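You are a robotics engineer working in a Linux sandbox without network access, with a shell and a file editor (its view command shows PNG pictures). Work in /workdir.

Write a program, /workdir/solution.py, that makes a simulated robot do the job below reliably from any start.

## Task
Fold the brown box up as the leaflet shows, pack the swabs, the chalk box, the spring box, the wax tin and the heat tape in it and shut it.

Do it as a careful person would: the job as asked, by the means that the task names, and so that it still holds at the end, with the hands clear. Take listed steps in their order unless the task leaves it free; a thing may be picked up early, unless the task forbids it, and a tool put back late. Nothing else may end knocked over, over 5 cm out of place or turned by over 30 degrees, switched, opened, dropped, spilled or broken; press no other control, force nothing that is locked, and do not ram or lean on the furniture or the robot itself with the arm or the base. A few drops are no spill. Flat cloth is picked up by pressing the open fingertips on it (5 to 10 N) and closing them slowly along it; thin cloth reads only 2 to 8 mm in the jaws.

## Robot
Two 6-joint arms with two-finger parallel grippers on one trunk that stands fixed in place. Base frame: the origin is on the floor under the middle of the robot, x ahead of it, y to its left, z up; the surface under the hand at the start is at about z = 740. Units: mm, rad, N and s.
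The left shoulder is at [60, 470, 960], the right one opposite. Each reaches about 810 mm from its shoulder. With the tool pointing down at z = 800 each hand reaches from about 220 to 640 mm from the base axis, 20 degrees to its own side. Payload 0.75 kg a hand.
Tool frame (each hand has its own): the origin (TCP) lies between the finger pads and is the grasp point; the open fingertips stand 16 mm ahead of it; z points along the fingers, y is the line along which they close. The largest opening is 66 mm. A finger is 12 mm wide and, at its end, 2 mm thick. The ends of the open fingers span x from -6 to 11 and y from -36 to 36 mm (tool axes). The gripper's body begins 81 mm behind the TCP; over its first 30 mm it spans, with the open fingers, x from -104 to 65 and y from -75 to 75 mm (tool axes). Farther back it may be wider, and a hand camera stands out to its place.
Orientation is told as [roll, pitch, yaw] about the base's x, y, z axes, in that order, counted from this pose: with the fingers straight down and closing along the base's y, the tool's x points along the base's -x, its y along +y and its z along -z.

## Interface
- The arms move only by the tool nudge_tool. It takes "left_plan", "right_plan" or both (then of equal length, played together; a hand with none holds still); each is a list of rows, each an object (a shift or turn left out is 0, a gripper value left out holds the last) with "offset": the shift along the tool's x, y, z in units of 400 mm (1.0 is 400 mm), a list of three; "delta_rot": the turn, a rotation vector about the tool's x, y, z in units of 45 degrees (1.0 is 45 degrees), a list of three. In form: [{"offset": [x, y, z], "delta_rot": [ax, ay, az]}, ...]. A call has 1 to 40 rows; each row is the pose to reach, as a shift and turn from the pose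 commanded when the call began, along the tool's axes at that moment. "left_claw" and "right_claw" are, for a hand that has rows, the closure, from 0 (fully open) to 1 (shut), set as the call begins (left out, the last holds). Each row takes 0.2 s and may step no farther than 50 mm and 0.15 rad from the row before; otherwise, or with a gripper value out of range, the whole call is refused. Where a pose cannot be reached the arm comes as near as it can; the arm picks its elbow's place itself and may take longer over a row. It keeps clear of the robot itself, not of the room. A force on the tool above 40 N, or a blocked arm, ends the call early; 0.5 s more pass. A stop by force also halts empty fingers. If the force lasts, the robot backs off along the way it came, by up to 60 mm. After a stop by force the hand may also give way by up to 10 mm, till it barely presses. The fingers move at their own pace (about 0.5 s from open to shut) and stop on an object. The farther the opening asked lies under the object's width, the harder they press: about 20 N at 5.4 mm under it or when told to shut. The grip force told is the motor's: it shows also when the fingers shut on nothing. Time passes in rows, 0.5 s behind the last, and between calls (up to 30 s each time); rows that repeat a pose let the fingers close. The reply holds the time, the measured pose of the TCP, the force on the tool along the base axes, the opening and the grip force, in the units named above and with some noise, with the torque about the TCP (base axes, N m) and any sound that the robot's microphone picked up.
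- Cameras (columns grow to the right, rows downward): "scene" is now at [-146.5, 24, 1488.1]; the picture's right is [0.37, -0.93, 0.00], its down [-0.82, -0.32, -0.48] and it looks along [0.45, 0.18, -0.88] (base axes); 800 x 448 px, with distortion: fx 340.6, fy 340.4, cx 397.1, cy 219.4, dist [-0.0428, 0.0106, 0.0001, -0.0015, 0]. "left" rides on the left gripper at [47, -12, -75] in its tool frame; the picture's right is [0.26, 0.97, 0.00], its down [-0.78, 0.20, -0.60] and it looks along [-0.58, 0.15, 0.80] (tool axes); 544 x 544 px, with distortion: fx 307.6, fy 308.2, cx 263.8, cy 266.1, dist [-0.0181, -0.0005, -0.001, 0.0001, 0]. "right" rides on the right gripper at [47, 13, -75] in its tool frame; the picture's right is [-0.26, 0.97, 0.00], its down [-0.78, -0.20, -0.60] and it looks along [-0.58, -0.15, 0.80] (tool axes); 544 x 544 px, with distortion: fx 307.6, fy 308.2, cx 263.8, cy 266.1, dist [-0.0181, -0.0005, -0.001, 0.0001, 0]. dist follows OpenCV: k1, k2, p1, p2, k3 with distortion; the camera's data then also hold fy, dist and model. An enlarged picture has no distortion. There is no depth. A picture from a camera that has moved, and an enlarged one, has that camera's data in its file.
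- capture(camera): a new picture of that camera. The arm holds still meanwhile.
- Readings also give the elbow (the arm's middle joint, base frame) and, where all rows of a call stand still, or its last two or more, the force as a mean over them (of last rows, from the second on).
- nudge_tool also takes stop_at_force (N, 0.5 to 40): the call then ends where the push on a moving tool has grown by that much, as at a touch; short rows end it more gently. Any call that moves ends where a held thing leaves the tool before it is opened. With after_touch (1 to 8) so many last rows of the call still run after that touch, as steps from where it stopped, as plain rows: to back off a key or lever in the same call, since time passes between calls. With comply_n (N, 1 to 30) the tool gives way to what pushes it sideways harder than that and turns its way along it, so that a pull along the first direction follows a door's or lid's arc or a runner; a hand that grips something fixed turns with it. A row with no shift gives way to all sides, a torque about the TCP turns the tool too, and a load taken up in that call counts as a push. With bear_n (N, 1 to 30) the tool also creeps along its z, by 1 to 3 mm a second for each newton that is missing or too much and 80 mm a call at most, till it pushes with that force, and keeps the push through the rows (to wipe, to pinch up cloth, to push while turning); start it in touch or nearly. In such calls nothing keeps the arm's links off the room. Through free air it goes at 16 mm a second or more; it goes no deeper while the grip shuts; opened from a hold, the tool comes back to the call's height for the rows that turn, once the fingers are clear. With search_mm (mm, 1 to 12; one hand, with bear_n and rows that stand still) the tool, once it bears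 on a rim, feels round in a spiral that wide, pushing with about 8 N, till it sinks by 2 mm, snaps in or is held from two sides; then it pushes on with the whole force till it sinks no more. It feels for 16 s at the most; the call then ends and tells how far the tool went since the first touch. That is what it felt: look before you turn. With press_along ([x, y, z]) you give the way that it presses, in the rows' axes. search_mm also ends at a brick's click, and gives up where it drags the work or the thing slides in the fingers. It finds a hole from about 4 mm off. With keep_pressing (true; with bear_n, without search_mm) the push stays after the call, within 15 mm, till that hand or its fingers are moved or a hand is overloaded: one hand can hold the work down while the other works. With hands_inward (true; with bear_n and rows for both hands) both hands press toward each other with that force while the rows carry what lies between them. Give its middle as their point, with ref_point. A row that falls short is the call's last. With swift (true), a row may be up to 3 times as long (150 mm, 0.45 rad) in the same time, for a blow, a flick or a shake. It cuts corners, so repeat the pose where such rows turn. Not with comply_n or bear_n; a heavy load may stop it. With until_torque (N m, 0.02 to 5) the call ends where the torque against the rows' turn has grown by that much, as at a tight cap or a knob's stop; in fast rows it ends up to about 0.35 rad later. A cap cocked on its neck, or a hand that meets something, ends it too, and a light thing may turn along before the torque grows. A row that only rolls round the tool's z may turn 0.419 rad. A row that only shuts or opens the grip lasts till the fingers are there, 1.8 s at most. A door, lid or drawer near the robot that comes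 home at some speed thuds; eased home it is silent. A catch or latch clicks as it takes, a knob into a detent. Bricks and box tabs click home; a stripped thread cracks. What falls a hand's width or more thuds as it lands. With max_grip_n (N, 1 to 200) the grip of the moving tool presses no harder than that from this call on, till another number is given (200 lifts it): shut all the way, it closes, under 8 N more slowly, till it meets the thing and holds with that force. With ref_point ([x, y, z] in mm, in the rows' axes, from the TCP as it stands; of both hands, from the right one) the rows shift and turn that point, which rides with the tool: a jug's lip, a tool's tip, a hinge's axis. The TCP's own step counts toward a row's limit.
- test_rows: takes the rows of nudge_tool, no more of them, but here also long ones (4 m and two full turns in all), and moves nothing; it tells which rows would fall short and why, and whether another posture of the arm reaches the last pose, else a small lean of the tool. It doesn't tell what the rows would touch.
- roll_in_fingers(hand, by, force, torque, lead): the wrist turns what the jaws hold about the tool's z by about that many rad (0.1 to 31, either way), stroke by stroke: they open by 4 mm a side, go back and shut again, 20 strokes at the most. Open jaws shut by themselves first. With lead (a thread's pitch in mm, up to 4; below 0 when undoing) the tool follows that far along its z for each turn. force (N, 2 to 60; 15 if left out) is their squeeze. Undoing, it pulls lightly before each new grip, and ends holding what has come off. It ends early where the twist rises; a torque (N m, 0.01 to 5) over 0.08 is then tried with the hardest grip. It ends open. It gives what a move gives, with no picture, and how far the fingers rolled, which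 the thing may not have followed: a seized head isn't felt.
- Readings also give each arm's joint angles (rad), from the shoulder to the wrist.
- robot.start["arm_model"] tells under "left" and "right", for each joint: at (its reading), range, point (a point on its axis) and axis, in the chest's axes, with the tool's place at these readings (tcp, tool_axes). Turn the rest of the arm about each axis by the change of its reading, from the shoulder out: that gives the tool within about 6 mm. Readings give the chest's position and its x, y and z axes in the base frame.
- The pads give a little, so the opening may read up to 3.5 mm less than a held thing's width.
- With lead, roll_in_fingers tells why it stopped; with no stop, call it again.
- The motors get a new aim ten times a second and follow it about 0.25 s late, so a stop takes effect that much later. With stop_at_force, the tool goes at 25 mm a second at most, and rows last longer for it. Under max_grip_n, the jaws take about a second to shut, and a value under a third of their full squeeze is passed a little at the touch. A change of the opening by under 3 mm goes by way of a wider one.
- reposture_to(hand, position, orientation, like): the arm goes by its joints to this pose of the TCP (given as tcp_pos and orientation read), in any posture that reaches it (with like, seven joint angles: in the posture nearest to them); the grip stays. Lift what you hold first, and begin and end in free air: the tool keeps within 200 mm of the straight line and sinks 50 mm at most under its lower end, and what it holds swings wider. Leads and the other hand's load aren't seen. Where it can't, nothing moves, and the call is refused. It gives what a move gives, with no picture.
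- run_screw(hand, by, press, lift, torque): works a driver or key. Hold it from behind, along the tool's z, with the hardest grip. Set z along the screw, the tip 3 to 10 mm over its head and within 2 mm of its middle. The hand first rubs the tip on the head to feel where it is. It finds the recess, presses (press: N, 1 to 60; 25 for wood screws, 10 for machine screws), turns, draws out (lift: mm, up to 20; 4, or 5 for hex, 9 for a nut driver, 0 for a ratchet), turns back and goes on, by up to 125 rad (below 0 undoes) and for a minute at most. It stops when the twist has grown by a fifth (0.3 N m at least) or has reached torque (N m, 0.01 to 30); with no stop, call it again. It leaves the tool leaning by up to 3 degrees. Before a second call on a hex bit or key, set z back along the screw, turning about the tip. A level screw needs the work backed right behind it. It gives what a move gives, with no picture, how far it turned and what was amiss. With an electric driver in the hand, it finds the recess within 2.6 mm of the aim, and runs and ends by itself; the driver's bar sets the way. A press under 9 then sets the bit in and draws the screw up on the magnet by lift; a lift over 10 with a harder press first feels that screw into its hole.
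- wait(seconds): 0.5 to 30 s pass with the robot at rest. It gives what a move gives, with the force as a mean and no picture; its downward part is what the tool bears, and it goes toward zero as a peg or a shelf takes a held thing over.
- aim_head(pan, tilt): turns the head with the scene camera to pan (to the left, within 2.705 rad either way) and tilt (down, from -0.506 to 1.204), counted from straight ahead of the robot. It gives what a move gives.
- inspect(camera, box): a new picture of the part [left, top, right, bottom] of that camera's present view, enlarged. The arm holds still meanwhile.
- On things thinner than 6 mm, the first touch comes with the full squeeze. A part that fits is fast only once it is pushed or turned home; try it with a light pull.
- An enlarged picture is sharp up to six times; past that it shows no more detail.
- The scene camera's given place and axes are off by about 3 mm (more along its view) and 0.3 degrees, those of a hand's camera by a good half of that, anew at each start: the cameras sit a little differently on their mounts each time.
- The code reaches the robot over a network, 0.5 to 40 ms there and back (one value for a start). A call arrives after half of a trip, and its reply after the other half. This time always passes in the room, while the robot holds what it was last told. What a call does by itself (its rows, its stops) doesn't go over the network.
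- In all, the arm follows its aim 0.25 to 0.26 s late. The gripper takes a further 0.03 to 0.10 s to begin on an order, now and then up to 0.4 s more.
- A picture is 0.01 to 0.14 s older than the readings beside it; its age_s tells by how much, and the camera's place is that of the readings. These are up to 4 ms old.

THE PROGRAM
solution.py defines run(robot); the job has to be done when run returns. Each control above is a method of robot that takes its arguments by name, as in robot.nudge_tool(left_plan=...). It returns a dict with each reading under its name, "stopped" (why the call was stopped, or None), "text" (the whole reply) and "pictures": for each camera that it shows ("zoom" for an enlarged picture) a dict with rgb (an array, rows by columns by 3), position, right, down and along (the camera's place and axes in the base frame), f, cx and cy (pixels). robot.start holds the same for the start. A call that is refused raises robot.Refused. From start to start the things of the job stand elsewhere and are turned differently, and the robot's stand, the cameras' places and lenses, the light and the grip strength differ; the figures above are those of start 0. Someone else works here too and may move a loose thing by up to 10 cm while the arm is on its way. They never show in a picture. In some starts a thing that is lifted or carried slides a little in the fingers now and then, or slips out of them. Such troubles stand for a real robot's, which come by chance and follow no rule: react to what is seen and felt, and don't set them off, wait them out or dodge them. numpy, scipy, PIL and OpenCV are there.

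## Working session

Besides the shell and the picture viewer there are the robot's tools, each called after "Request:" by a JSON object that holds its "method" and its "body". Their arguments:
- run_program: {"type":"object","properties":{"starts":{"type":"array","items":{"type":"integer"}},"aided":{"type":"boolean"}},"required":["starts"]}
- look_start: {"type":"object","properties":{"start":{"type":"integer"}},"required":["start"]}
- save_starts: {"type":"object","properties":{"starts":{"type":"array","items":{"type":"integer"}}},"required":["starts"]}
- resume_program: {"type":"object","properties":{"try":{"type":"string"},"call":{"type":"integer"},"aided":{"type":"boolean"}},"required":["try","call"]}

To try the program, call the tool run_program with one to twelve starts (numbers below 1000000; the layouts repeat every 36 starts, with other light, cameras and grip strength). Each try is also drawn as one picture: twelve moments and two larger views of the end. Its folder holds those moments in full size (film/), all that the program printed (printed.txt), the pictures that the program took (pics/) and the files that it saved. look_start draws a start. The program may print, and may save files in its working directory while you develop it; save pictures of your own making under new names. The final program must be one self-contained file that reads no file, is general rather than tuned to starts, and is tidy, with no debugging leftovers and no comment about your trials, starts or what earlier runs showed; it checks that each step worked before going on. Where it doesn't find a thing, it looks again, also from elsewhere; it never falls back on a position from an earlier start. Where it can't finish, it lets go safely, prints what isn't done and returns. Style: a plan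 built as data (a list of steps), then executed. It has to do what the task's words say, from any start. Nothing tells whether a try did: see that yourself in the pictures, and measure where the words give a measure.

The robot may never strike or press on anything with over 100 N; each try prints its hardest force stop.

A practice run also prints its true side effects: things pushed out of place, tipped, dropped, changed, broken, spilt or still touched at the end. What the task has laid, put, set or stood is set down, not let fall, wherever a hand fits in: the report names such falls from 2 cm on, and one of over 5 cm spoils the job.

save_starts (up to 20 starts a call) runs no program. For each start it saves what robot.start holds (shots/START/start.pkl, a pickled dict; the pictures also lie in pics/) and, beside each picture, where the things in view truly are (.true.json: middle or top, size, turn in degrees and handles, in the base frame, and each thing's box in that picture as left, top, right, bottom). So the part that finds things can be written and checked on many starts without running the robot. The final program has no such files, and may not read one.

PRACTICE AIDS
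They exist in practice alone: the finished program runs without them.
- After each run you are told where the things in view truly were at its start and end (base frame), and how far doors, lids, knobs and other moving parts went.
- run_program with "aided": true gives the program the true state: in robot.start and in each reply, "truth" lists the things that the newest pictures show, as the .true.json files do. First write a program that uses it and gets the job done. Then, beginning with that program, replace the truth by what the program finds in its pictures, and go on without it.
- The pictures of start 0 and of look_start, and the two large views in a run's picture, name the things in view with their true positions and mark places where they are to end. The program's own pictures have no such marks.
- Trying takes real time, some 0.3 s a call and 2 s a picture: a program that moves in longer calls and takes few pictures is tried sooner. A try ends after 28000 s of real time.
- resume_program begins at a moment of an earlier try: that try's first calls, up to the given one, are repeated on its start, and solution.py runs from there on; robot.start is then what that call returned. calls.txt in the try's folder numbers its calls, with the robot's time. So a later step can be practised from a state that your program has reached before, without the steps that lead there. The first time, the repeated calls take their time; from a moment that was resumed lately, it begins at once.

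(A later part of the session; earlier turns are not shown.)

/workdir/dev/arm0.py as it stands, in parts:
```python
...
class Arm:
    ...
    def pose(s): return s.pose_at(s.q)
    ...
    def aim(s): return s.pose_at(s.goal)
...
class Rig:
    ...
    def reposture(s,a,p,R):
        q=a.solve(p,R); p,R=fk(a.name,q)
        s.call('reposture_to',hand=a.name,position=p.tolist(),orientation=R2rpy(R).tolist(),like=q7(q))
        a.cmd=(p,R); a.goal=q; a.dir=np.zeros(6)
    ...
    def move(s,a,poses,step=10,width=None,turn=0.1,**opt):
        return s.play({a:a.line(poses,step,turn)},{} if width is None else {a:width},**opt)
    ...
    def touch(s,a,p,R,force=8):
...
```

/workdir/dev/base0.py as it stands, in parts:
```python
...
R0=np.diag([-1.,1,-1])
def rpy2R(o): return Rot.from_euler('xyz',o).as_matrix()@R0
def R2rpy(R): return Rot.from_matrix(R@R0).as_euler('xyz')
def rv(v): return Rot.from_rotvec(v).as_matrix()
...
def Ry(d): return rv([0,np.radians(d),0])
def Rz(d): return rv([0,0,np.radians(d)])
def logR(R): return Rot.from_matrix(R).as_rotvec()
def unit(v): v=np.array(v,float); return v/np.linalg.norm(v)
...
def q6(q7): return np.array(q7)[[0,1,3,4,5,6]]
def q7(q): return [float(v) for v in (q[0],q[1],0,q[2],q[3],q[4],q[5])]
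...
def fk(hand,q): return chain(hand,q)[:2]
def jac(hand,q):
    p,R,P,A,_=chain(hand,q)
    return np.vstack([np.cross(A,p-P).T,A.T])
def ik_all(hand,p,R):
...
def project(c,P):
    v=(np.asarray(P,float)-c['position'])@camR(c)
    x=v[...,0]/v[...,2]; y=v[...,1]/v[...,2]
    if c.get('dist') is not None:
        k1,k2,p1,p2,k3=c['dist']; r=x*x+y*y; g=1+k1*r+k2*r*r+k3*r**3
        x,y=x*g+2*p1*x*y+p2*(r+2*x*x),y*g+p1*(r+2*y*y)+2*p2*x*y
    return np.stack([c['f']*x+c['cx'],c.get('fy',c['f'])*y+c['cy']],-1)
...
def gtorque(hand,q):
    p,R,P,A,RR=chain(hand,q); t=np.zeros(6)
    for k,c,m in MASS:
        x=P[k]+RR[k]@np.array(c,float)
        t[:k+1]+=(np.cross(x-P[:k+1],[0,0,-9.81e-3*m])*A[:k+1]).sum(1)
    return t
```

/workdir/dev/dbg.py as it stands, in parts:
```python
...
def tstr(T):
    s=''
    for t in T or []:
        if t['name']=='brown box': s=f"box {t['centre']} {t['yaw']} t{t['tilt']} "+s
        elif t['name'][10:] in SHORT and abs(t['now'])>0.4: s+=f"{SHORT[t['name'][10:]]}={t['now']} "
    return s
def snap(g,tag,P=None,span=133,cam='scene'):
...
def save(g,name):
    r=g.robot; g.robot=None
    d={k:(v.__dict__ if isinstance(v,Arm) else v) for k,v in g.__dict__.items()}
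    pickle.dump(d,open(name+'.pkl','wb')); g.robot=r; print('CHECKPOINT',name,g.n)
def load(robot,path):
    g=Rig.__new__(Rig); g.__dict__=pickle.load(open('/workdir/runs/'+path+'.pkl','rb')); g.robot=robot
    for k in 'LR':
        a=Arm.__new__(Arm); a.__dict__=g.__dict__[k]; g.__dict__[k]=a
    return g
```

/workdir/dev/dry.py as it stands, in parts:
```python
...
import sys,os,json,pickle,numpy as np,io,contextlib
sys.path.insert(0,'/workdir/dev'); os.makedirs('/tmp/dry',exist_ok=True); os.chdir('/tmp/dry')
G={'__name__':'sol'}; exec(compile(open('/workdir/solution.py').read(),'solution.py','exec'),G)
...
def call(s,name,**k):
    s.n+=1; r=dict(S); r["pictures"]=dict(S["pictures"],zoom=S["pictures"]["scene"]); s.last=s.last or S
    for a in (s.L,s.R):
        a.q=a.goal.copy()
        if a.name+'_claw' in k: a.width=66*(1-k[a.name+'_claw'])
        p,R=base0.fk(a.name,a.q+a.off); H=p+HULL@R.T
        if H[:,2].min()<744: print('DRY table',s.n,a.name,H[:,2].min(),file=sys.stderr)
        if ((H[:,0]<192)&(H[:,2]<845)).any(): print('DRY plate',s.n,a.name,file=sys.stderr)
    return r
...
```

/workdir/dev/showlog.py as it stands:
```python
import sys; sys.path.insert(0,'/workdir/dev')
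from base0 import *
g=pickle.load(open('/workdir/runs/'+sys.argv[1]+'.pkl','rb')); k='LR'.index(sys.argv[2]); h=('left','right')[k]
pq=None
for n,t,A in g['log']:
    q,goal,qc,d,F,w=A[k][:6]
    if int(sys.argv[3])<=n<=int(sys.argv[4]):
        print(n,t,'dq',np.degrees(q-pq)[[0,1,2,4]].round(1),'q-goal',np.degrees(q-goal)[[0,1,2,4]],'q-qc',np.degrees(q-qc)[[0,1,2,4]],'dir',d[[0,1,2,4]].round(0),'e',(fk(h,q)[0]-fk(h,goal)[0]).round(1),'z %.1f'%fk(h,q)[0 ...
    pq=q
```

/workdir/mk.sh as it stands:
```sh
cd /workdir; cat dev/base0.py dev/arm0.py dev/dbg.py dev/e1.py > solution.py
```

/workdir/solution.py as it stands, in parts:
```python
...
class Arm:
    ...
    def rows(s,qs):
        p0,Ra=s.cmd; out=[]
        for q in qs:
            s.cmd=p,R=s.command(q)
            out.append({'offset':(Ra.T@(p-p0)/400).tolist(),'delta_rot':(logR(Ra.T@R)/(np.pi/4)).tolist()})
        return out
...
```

```bash
cd /workdir; cat > dev/e1.py <<'E'
def run(robot):
    g=load(robot,'030_start23/c'); L,R=g.L,g.R
    Bp,BR=g.B; W=lambda *p:Bp+BR@np.array(p,float); Bf=lambda p:BR.T@(p-Bp)
    def upd():
        t=[t for t in g.last['truth'] if t['name']=='brown box'][0]; Bp[:2]=t['centre'][:2]; BR[:]=Rz(t['yaw']+180)
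    def st(tag=''): upd(); print(g.n,tag,Bf(R.pose[0]).round(),(R.pose[0]-R.aim[0]).round(),R.width,tstr(g.last['truth'])[4:])
    upd(); L.push*=0; L.bias*=0
    O=lambda roll: BR@Ry(-roll)@Rz(90)@R0
    RL=L.aim[1]; g.move(L,[(L.aim[0]+[0,0,40],RL)])
    g.reposture(L,W(-10,75,40),RL); g.move(L,[(W(-10,75,20),RL)]); g.touch(L,W(-10,75,3),RL,15)
    R.at*=0; g.move(R,[(R.aim[0]+[0,0,50],R.aim[1])],width=46); g.reposture(R,W(150,-128,70),O(0)); st('up')
    g.move(R,[(W(150,-128,25),O(0)),(W(110,-128,25),O(0)),(W(96,-115,25),O(0))]); st('a'); snap(g,'a',W(90,-90,20),100)
    g.move(R,[(W(96,-70,25),O(0))]); st('b'); snap(g,'b',W(90,-90,20),100)
    g.move(R,[(W(106,-62,25),O(0))],4,width=0); st('c'); snap(g,'c',W(90,-90,20),100)
    g.call('wait',seconds=5); st('held')
    g.move(R,[(W(100,-62,70),O(0))],width=30); st('rel'); snap(g,'rel',W(90,-90,20),100)
    save(g,'a')
    g.move(R,[(W(85,-20,70),O(0)),(W(85,-20,30),O(0)),(W(120,-20,28),O(0)),(W(140,-20,5),O(0))],width=0); st('down')
    g.call('wait',seconds=10); st('held')
    g.move(R,[(W(120,-20,28),O(0)),(W(85,-20,30),O(0))]); st('rel')
    g.call('wait',seconds=5); st('5s'); snap(g,f'end',W(110,-20,20),130); save(g,'c')
E
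sh mk.sh; python3 dev/dry.py 23
```

```text
dry ok
```

Request:
{"method": "resume_program", "body": {"try": "030_start23", "call": 116, "aided": true}}

```text
start 23: the program crashed; ended at 257 s after 1 calls; force stops 1, the hardest at 40 N; side effects: kit box is still touched; picture: runs/031_start23/film.png
truly, at the start (base frame, mm): brown box middle [437.0, -215.0, 741.0], turned -172.0 degrees; swabs middle [480.0, 182.0, 750.0], turned 115.0 degrees; brown box inside top [438.0, -217.0, 743.0], turned -172.0 degrees; chalk box middle [384.0, 276.0, 749.0], turned -116.0 degrees; spring box middle [562.0, 44.0, 750.0], turned -142.0 degrees; wax tin middle [440.0, 73.0, 750.0], turned 112.0 degrees; heat tape middle [288.0, 33.0, 749.0], turned 78.0 degrees; brown box right front ear middle [290.0, -113.0, 741.0], turned to -0.0 degrees (shut 90.0, open 0.0); brown box front wall middle [420.0, -96.0, 741.0], turned to -0.0 degrees (shut 90.0, open 0.0); brown box wall top middle [416.0, -69.0, 741.0], turned to -0.0 degrees (shut 90.0, open 0.0); brown box right side middle [308.0, -234.0, 741.0], turned to 0.0 degrees (shut 90.0, open 0.0); brown box inner wall middle [412.0, -42.0, 741.0], turned to 0.0 degrees (shut 90.0, open 0.0); brown box left front ear middle [549.0, -75.0, 741.0], turned to -0.0 degrees (shut 90.0, open 0.0); brown box right back ear middle [326.0, -353.0, 741.0], turned to 0.0 degrees (shut 90.0, open 0.0); brown box back wall middle [455.0, -335.0, 741.0], turned to -0.0 degrees (shut 90.0, open 0.0); brown box left side middle [567.0, -196.0, 741.0], turned to 0.0 degrees (shut 90.0, open 0.0)
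truly, at the end (base frame, mm): brown box middle [342.0, -241.0, 741.0], turned 166.0 degrees; swabs middle [480.0, 182.0, 750.0], turned 115.0 degrees; brown box inside top [342.0, -243.0, 743.0], turned 166.0 degrees; chalk box middle [384.0, 276.0, 749.0], turned -116.0 degrees; spring box middle [562.0, 44.0, 750.0], turned -142.0 degrees; wax tin middle [440.0, 73.0, 750.0], turned 112.0 degrees; heat tape middle [288.0, 33.0, 749.0], turned 78.0 degrees; brown box left side middle [447.0, -268.0, 766.0], turned to 85.3 degrees (shut 90.0, open 0.0); brown box front wall middle [372.0, -124.0, 742.0], turned to 0.2 degrees (shut 90.0, open 0.0); brown box wall top middle [379.0, -97.0, 742.0], turned to -0.0 degrees (shut 90.0, open 0.0); brown box left back ear middle [422.0, -385.0, 765.0], turned to -10.4 degrees (shut 90.0, open 0.0); brown box inner wall middle [385.0, -71.0, 742.0], turned to -0.0 degrees (shut 90.0, open 0.0); brown box right front ear middle [246.0, -90.0, 742.0], turned to 0.9 degrees (shut 90.0, open 0.0); brown box right side middle [215.0, -209.0, 742.0], turned to 0.1 degrees (shut 90.0, open 0.0); brown box left front ear middle [482.0, -151.0, 765.0], turned to -10.3 degrees (shut 90.0, open 0.0); brown box back wall middle [312.0, -358.0, 741.0], turned to -0.0 degrees (shut 90.0, open 0.0)
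truly, parts that move: brown box right front ear turns from 90 (shut) to 0 (open) degrees: -0 at the start, -0 to 1 on the way, 0.9 at the end; brown box front wall turns from 90 (shut) to 0 (open) degrees: -0 at the start, -0 to 0.4 on the way, 0.2 at the end; brown box wall top turns from 90 (shut) to 0 (open) degrees: -0 at the start, -0 to -0 on the way, -0 at the end; brown box right side turns from 90 (shut) to 0 (open) degrees: 0 at the start, 0 to 0.2 on the way, 0.1 at the end; brown box inner wall turns from 90 (shut) to 0 (open) degrees: 0 at the start, 0 to 0 on the way, -0 at the end; brown box left front ear turns from 90 (shut) to 0 (open) degrees: -0 at the start, -22 to -0 on the way, -10.3 at the end; brown box right back ear turns from 90 (shut) to 0 (open) degrees: 0 at the start, 0 to 0 on the way, 0 at the end; brown box back wall turns from 90 (shut) to 0 (open) degrees: -0 at the start, -0 to 0.1 on the way, -0 at the end
Traceback (most recent call last):
  File "solution.py", line 201, in run
    RL=L.aim[1]; g.move(L,[(L.aim[0]+[0,0,40],RL)])
                 ~~~~~~^^^^^^^^^^^^^^^^^^^^^^^^^^^^
  File "solution.py", line 146, in move
    return s.play({a:a.line(poses,step,turn)},{} if width is None else {a:width},**opt)
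           ~~~~~~^^^^^^^^^^^^^^^^^^^^^^^^^^^^^^^^^^^^^^^^^^^^^^^^^^^^^^^^^^^^^^^^^^^^^^
  File "solution.py", line 140, in play
    r=s.call('nudge_tool',**k,**opt)
  File "solution.py", line 123, in call
    r=getattr(s.robot,name)(**k); s.n+=1
Refused: row 1 steps farther than a row can; nothing moved
```

```bash
cd /workdir; python3 dev/showlog.py 027_start23/c R 54 77 | cut -c1-170
```

```text
54 63.9 dq [ 2.  -2.1 10.3 -9. ] q-goal [ 0.07  0.28  0.15 -0.09] q-qc [-0.01 -0.08 -1.2   0.06] dir [ 1. -1.  1. -1.] e [-2.3 -0.2 -3.7] z 769.3
55 65.1 dq [-0.3 -0.9 -1.3  0.1] q-goal [-0.06 -0.34 -0.56 -0.08] q-qc [ 0.09  1.84  0.32 -0.22] dir [-1. -1. -1.  1.] e [3.4 2.1 5.7] z 783.2
56 70.6 dq [ 0.  -0.1 -0.2  0.1] q-goal [-0.06 -0.45 -0.73 -0.02] q-qc [ 0.09  1.72  0.15 -0.16] dir [-1. -1. -1.  1.] e [4.7 2.7 7.8] z 785.3
57 73.5 dq [ -5.7  14.8 -37.6  49.8] q-goal [-0.07  0.   -0.04  0.08] q-qc [ 0.08  0.48 -0.13  0.39] dir [-1.  1.  1. -1.] e [ 0.  -0.1  0.2] z 768.6
58 74.9 dq [ 0.7 -3.8  4.9 -2.8] q-goal [ 0.23 -1.52  0.22 -0.32] q-qc [ 0.08  0.96  0.12 -0.02] dir [ 1. -1.  1. -1.] e [ 3.1  4.3 13.4] z 781.8
59 76.2 dq [0. 0. 0. 0.] q-goal [ 0.23 -1.52  0.22 -0.32] q-qc [ 0.08  0.96  0.12 -0.02] dir [ 1. -1.  1. -1.] e [ 2.9  4.7 13.4] z 781.8
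60 81.7 dq [0.  0.1 0.  0. ] q-goal [ 0.23 -1.4   0.22 -0.32] q-qc [ 0.08  1.08  0.12 -0.02] dir [ 1. -1.  1. -1.] e [ 2.6  4.6 12.4] z 780.7
61 82.8 dq [ 1.1 -2.7  7.2 -3.3] q-goal [ 0.27 -0.13 -0.1  -0.02] q-qc [ 0.12  2.26 -0.19  0.29] dir [ 1. -1.  1. -1.] e [-0.6  3.3  1.7] z 772.0
62 84.1 dq [  3.3  -9.4  22.7 -30.9] q-goal [ 0.16 -0.01 -0.25 -0.12] q-qc [ 0.01  2.15 -0.36  0.34] dir [ 1. -1.  1. -1.] e [1.  2.4 1.4] z 769.6
64 86.1 dq [  2.4 -11.4   9.8   2.2] q-goal [ 0.22 -0.   -0.22  0.06] q-qc [ 0.07  1.93 -0.33 -0.  ] dir [ 1. -1.  1.  1.] e [1.1 1.3 1.3] z 816.8
65 87.4 dq [ -6.   16.1 -33.2  34. ] q-goal [-0.07 -0.28  0.2  -0.33] q-qc [ 0.08  0.14  1.19 -0.55] dir [-1.  1. -1.  1.] e [ 1.  -0.4  1.6] z 817.8
66 88.9 dq [ 0.   4.7  0.9 -5.4] q-goal [-0.07 -0.13  0.08 -0.13] q-qc [ 0.08  0.31 -0.02  0.17] dir [-1.  1.  1. -1.] e [0.2 0.5 0.9] z 771.2
67 91.0 dq [  6.5 -11.4  34.7 -44.1] q-goal [ 0.1   0.   -0.34  0.15] q-qc [-0.05  2.03 -0.46  0.46] dir [ 1. -1.  1. -1.] e [0.3 1.3 0.7] z 763.2
69 93.0 dq [  2.9 -11.6   9.    2.5] q-goal [ 0.27 -0.05 -0.16  0.19] q-qc [ 0.12  1.76 -0.27  0.02] dir [ 1. -1.  1.  1.] e [-0.7  1.9  0.8] z 812.3
70 94.9 dq [ -9.5  18.6 -44.9  47.4] q-goal [-0.07  0.   -0.08  0.07] q-qc [ 0.08  0.43  0.9  -0.15] dir [-1.  1. -1.  1.] e [ 0.6 -0.6  0.4] z 816.6
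71 96.4 dq [ 0.   4.6  1.1 -5.8] q-goal [-0.07  0.04 -0.04 -0.13] q-qc [ 0.08  0.48 -0.14  0.17] dir [-1.  1.  1. -1.] e [ 0.6  0.1 -0.2] z 770.1
72 98.9 dq [  9.7  -8.7  42.8 -29.3] q-goal [ 0.24  0.03 -0.37  0.05] q-qc [ 0.09  0.33 -0.52 -0.52] dir [1. 1. 1. 1.] e [0.7 1.  0.7] z 754.6
74 100.8 dq [  3.1 -12.    9.   -0.5] q-goal [ 0.15  0.06 -0.32  0.26] q-qc [-0.    1.81 -0.45  0.25] dir [ 1. -1.  1. -1.] e [1.2 0.7 1. ] z 805.8
75 103.2 dq [-12.8  15.9 -52.5  35.1] q-goal [-0.07 -0.17  0.32 -0.39] q-qc [ 0.08  0.26  1.3  -0.61] dir [-1.  1. -1.  1.] e [ 0.1 -0.1  0.1] z 816.3
76 108.7 dq [ 0.   0.2 -0.5  0.3] q-goal [-0.07  0.   -0.2  -0.11] q-qc [ 0.08  0.43  0.79 -0.32] dir [-1.  1. -1.  1.] e [1.3 0.8 1. ] z 817.2
```

```bash
cd /workdir; cat > /tmp/a.py <<'E'
import sys,json; sys.path.insert(0,'/workdir/dev')
from vis0 import *
ims=[]
for s in range(36):
    S=pickle.load(open(f'shots/{s}/start.pkl','rb')); c=S['pictures']['scene']; T=json.load(open(f'shots/{s}/pics/000_scene.true.json'))['things']
    k=4.8
    xs=np.arange(800,150,-k); ys=np.arange(520,-760,-k)
    P=np.stack(list(np.meshgrid(xs,ys,indexing='ij'))+[np.full((len(xs),len(ys)),740.)],-1)
    uv=project(c,P).astype(np.float32); im=cv2.remap(c['rgb'],uv[...,0],uv[...,1],cv2.INTER_LINEAR)
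    f=lambda x,y:(int((520-y)/k),int((800-x)/k))
    for h in (470,-470): cv2.circle(im,f(60,h),int(598/k),(255,0,0),1)
    cv2.drawMarker(im,f(385,-80),(0,0,255),0,8); cv2.putText(im,str(s),(2,12),0,.45,(255,255,0),1)
    ims.append(im)
cv2.imwrite('/tmp/lay.png',np.vstack([np.hstack(ims[i:i+6]) for i in range(0,36,6)])[...,::-1])
E
python3 /tmp/a.py
```

```text
(no output)
```

View /tmp/lay.png

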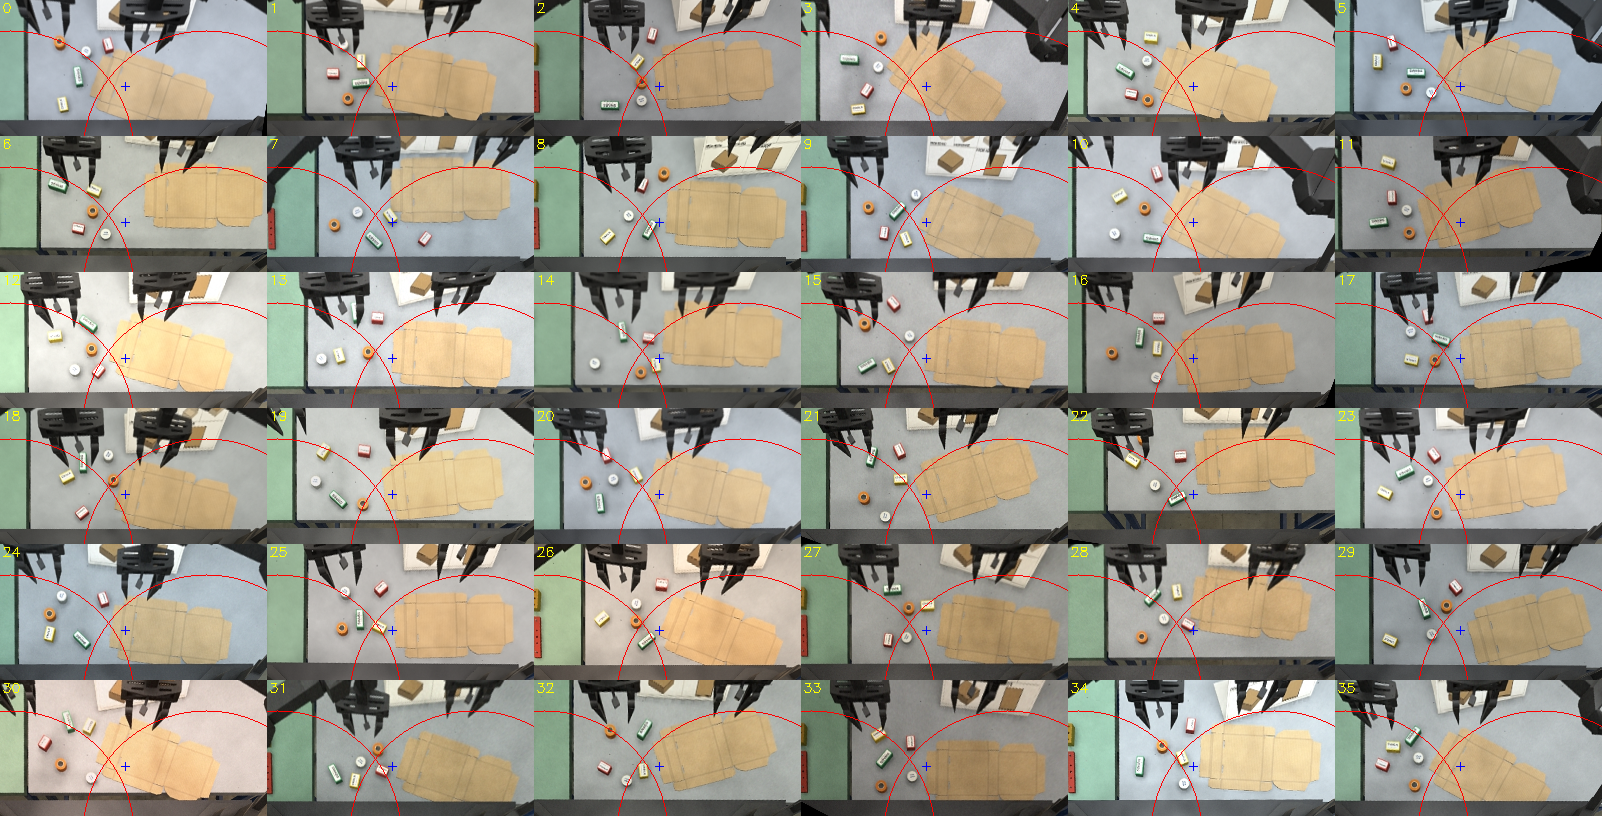

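```bash
cd /workdir; cat > dev/arm1.py <<'E'
TIP=np.array([2.5,0,15.3]); GIVE=np.radians([0.9,0.22,0.25,0.5,0.6,1.1]); Z=np.array([0,0,1.])
SAG=np.radians([0,0.175,0.14,0.6,0.7,0.5]); FR0=np.radians([0.1,0.25,0.22,0.2,0.26,0.25]); FRG=np.radians([0,0.09,0.1,0,0,0])
def frame(z,y):
    z=unit(z); x=unit(np.cross(y,z)); return np.array([x,np.cross(z,x),z]).T
def sind(d): return np.sin(np.radians(d))
def cosd(d): return np.cos(np.radians(d))
class Arm:
    def __init__(s,name,r):
        s.name=name; s.push=np.zeros(3); s.at=np.zeros(3); s.off=np.zeros(6); s.dir=np.zeros(6); s.bias=np.zeros((2,6)); s.read(r); s.cmd=s.tcp; s.goal=s.q.copy(); s.qc=s.q.copy(); s.run=np.zeros(6)
    def read(s,r):
        s.tcp=(np.array(r[s.name+'_tcp_pos']),rpy2R(r[s.name+'_orientation'])); q=q6(r[s.name+'_joint angles'])
        p,R=fk(s.name,q); W=np.r_[1,1,1,200,200,200.]; J=jac(s.name,q)*W[:,None]
        s.q=q; s.force=np.array(r[s.name+'_force']); s.torque=np.array(r[s.name+'_torque']); s.width=r[s.name+'_width']
    def pose_at(s,q):
        p,R=fk(s.name,q+s.off); return p+R@(TIP+s.at),R
    @property
    def pose(s): return s.pose_at(s.q)
    @property
    def aim(s): return s.pose_at(s.goal)
    def solve(s,p,R,near=None):
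        c=ik_all(s.name,np.asarray(p)-R@(TIP+s.at),R)
        if not c: raise ValueError(f'{s.name} cannot reach {p} {R[:,2]} {R[:,1]}')
        if near is None: return c[0]-s.off
        return min(c,key=lambda q:np.abs(q-s.off-near).sum())-s.off
    def line(s,poses,speed,spin):
        out=[s.goal];T=[0];p0,Ra=s.aim
        for p,R in poses:
            p=np.asarray(p,float);w=logR(Ra.T@R);d=np.linalg.norm(p-p0);an=np.degrees(np.linalg.norm(w));n=int(1+max(d/6,an/2))
            for k in range(1,n+1):
                q=s.solve(p0+(p-p0)*k/n,Ra@rv(w*k/n),out[-1]); dq=np.abs(q-out[-1]).max()
                if dq>0.6: raise ValueError(f'flip {out[-1]} {q}')
                out.append(q); T.append(T[-1]+max(d/n/speed,an/n/spin,dq/0.8,1e-4))
            p0,Ra=p,R
        return s.eased(np.array(out),np.array(T))
    @staticmethod
    def eased(Q,T):
        n=int(np.ceil(T[-1]/0.2+2.6)); k=np.arange(n)
        v=np.minimum(1,np.minimum((k+1)/2,((n-k)/4.2)**1.5)); t=np.cumsum(v)/v.sum()*T[-1]
        return list(np.array([np.interp(t,T,c) for c in Q.T]).T)
    def swing(s,q):
        ps=[fk(s.name,s.goal+(q-s.goal)*t) for t in np.linspace(0,1,11)]
        T=10*max(max(np.linalg.norm(b[0]-a[0])/200,np.linalg.norm(logR(a[1].T@b[1]))/0.65) for a,b in zip(ps,ps[1:]))
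        return s.eased(np.array([s.goal,q]),np.array([0,max(T,np.abs(q-s.goal).max()/0.8,1e-3)]))
    def command(s,q,push):
        d=q-s.goal; s.run=np.where(d*s.run<0,d,s.run+d)
        s.dir=np.clip(s.dir+d/np.radians(0.06),-1,1); s.goal=q
        g=gtorque(s.name,q); w=(1+s.dir)/2
        r=fk(s.name,q)[1]@(TIP+s.at)
        s.qc=q-SAG*g+s.dir*(FR0+FRG*abs(g))+w*s.bias[1]+(1-w)*s.bias[0]+GIVE*(jac(s.name,q).T@np.r_[push,np.cross(r,push)])/1000
        return s.qc
    def learn(s):
        e=s.goal-s.q
        for j in range(6):
            if abs(s.run[j])>0.015 and abs(e[j])<0.02: s.bias[int(s.run[j]>0),j]+=0.4*e[j]
class Rig:
    def __init__(s,robot):
        s.robot=robot; s.L=Arm('left',robot.start); s.R=Arm('right',robot.start); s.n=0; s.last=robot.start; s.log=[]
    def call(s,name,**k):
        r=getattr(s.robot,name)(**k); s.n+=1
        if 'time_s' in r and 'left_tcp_pos' in r:
            s.L.read(r); s.R.read(r); s.last={a:b for a,b in r.items() if a!='pictures'}
            s.log.append((s.n,r['time_s'],[(a.q,a.goal,a.qc,a.dir.copy(),a.force,a.width,a.torque,a.run.copy()) for a in (s.L,s.R)]))
            ex=[l for l in r['text'].split('\n') if 'sound' in l or 'heard' in l or 'short' in l or 'click' in l]
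            if r['stopped'] or ex: print('!!',s.n,r['stopped'],ex)
        return r
    def reposture(s,a,p,R):
        q=a.solve(p,R); p,R=fk(a.name,q)
        s.call('reposture_to',hand=a.name,position=p.tolist(),orientation=R2rpy(R).tolist(),like=q7(q))
        a.cmd=(p,R); a.goal=q; a.qc=q; a.dir=np.zeros(6); a.push=np.zeros(3)
    def play(s,a,path,width=None,push=None,**opt):
        push=a.push if push is None else np.asarray(push,float); poses=[]
        for i,q in enumerate(path):
            q0=a.qc; qc=a.command(q,a.push+(push-a.push)*min(1,(i+1)/min(3,len(path))))
            (p0,Ra),(p1,Rb)=fk(a.name,q0),fk(a.name,qc)
            n=int(1+max(np.linalg.norm(p1-p0)/47,np.linalg.norm(logR(Ra.T@Rb))/0.143))
            poses+=[fk(a.name,q0+(qc-q0)*k/n) for k in range(1,n+1)]
        while poses:
            p0,Ra=a.cmd; rows=[]
            while poses and len(rows)<40 and np.linalg.norm(logR(Ra.T@poses[0][1]))<2.9:
                a.cmd=p,R=poses.pop(0)
                rows.append({'offset':(Ra.T@(p-p0)/400).tolist(),'delta_rot':(logR(Ra.T@R)/(np.pi/4)).tolist()})
            k={a.name+'_plan':rows}
            if width is not None: k[a.name+'_claw']=float(np.clip(1-width/66,0,1)); width=None
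            if s.call('nudge_tool',**k,**opt)['stopped']:
                for b in (s.L,s.R): b.cmd=b.tcp; b.goal=b.q.copy(); b.qc=b.q.copy(); b.dir*=0; b.push=np.zeros(3)
                return False
        a.push=push
        return True
    def move(s,a,poses,speed=60,spin=30,free=False,**opt):
        ok=s.play(a,a.line(poses,speed,spin),**opt)
        if ok and free: a.learn()
        return ok
    def travel(s,a,p,R,width=None):
        ok=s.play(a,a.swing(a.solve(p,R)),width,push=(0,0,0)); a.learn(); return ok
    def jaws(s,a,width,**opt): return s.play(a,[a.goal]*2,width,**opt)
    def wait(s,t): s.call('wait',seconds=t)
    def touch(s,a,p,R,force=8):
        p=np.asarray(p,float)
        s.move(a,[(p+Z*4,R)],40,free=True)
        for k in range(1,4):
            s.move(a,[(p-Z*3*k,R)],15)
            if a.pose[0][2]-a.aim[0][2]>1.8: break
        z=a.pose[0][2]; a.goal=a.solve(np.r_[p[:2],z],R,a.goal); s.play(a,[a.goal],push=-Z*force)
        return z-p[2]
E
cat > dev/exp.py <<'E'
class X:
    def __init__(s,g): s.g=g; s.p=np.array([0,0,740.]); s.R=np.eye(3); s.upd()
    def upd(s):
        t=[t for t in s.g.last['truth'] if t['name']=='brown box'][0]; s.p[:2]=t['centre'][:2]; s.R=Rz(t['yaw']+180)
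    def W(s,*p): return s.p+s.R@np.array(p,float)
class Fold:
    def __init__(s,x,a,h,u,L,side):
        s.x,s.g,s.a,s.h,s.u,s.L,s.side=x,x.g,a,np.array([*h,0.]),np.array([*u,0.]),L,side
    def P(s,d,z): return s.x.W(*(s.h+s.u*d+Z*z))
    def O(s,roll): u=s.x.R@s.u; return frame(u*sind(roll)-Z*cosd(roll),s.side*(u*cosd(roll)+Z*sind(roll)))
    def use(s,y): s.a.at=np.array([0,s.side*y,0.])
    def st(s,tag):
        s.x.upd(); a=s.a; p,M=fk(a.name,a.q+a.off); u=s.x.R@s.u
        T=[p+M@(TIP+[0,k*s.side*a.width/2,0])-s.P(0,0) for k in (-1,1)]
        print(s.g.n,tag,*['(%.1f %.1f)'%(t@u,t[2]) for t in T],'w',a.width,'F%.0f'%np.linalg.norm(a.force),tstr(s.g.last['truth']))
E
sed -i "s/s=f\"box {t\['centre'\]} {t\['yaw'\]} t{t\['tilt'\]} \"+s/s='B%.0f,%.0f,%.0f,%.0f t%d '%(*t['centre'],(t['yaw']+360)%360-180,t['tilt'])+s/; s/abs(t\['now'\])>0.4/abs(t['now'])>1.3/" dev/dbg.py
echo 'cd /workdir; cat dev/base0.py dev/arm1.py dev/dbg.py dev/exp.py dev/e1.py > solution.py' > mk.sh
cat > dev/e1.py <<'E'
def peel(f,grip=5):
    g,a,L=f.g,f.a,f.L
    f.use(0); g.move(a,[(f.P(L+3-33,25),f.O(-2.6))],width=66,free=True,max_grip_n=200)
    g.touch(a,f.P(L+3-33,1.5),f.O(-2.6),12); f.st('land')
    g.jaws(a,L+10); f.st('close')
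    g.jaws(a,L-2,max_grip_n=grip); f.st('grip')
    f.use(-a.width/2-1); p=a.aim[0]
    g.move(a,[(p,f.O(25))],spin=20); f.st('roll'); g.wait(3); f.st('held')
    f.use(-34); g.move(a,[(p+Z*6,f.O(15)),(p+Z*6,f.O(0))],width=66,push=(0,0,0),max_grip_n=200); f.st('rel')
def run(robot):
    g=Rig(robot); L,R=g.L,g.R
    R.off=np.radians([0.48,0.36,-0.54,-2.34,1.69,-1.74])
    g.call('aim_head',pan=-0.5,tilt=0.9); g.cam=g.call('capture',camera='scene')['pictures']['scene']; g.wait(.5)
    x=X(g)
    for f in (Fold(x,R,(-103,-250),(-1,0),39,1),Fold(x,R,(103,-250),(1,0),39,-1),Fold(x,R,(-106.5,0),(-1,0),48,1),Fold(x,R,(106.5,0),(1,0),48,-1)):
        f.use(0); g.travel(R,f.P(f.L-30,60),f.O(0)); peel(f); f.use(0); g.move(R,[(f.P(f.L-30,60),f.O(0))])
    save(g,'a')
E
sh mk.sh; python3 dev/dry.py 23
```

```text
dry ok
```

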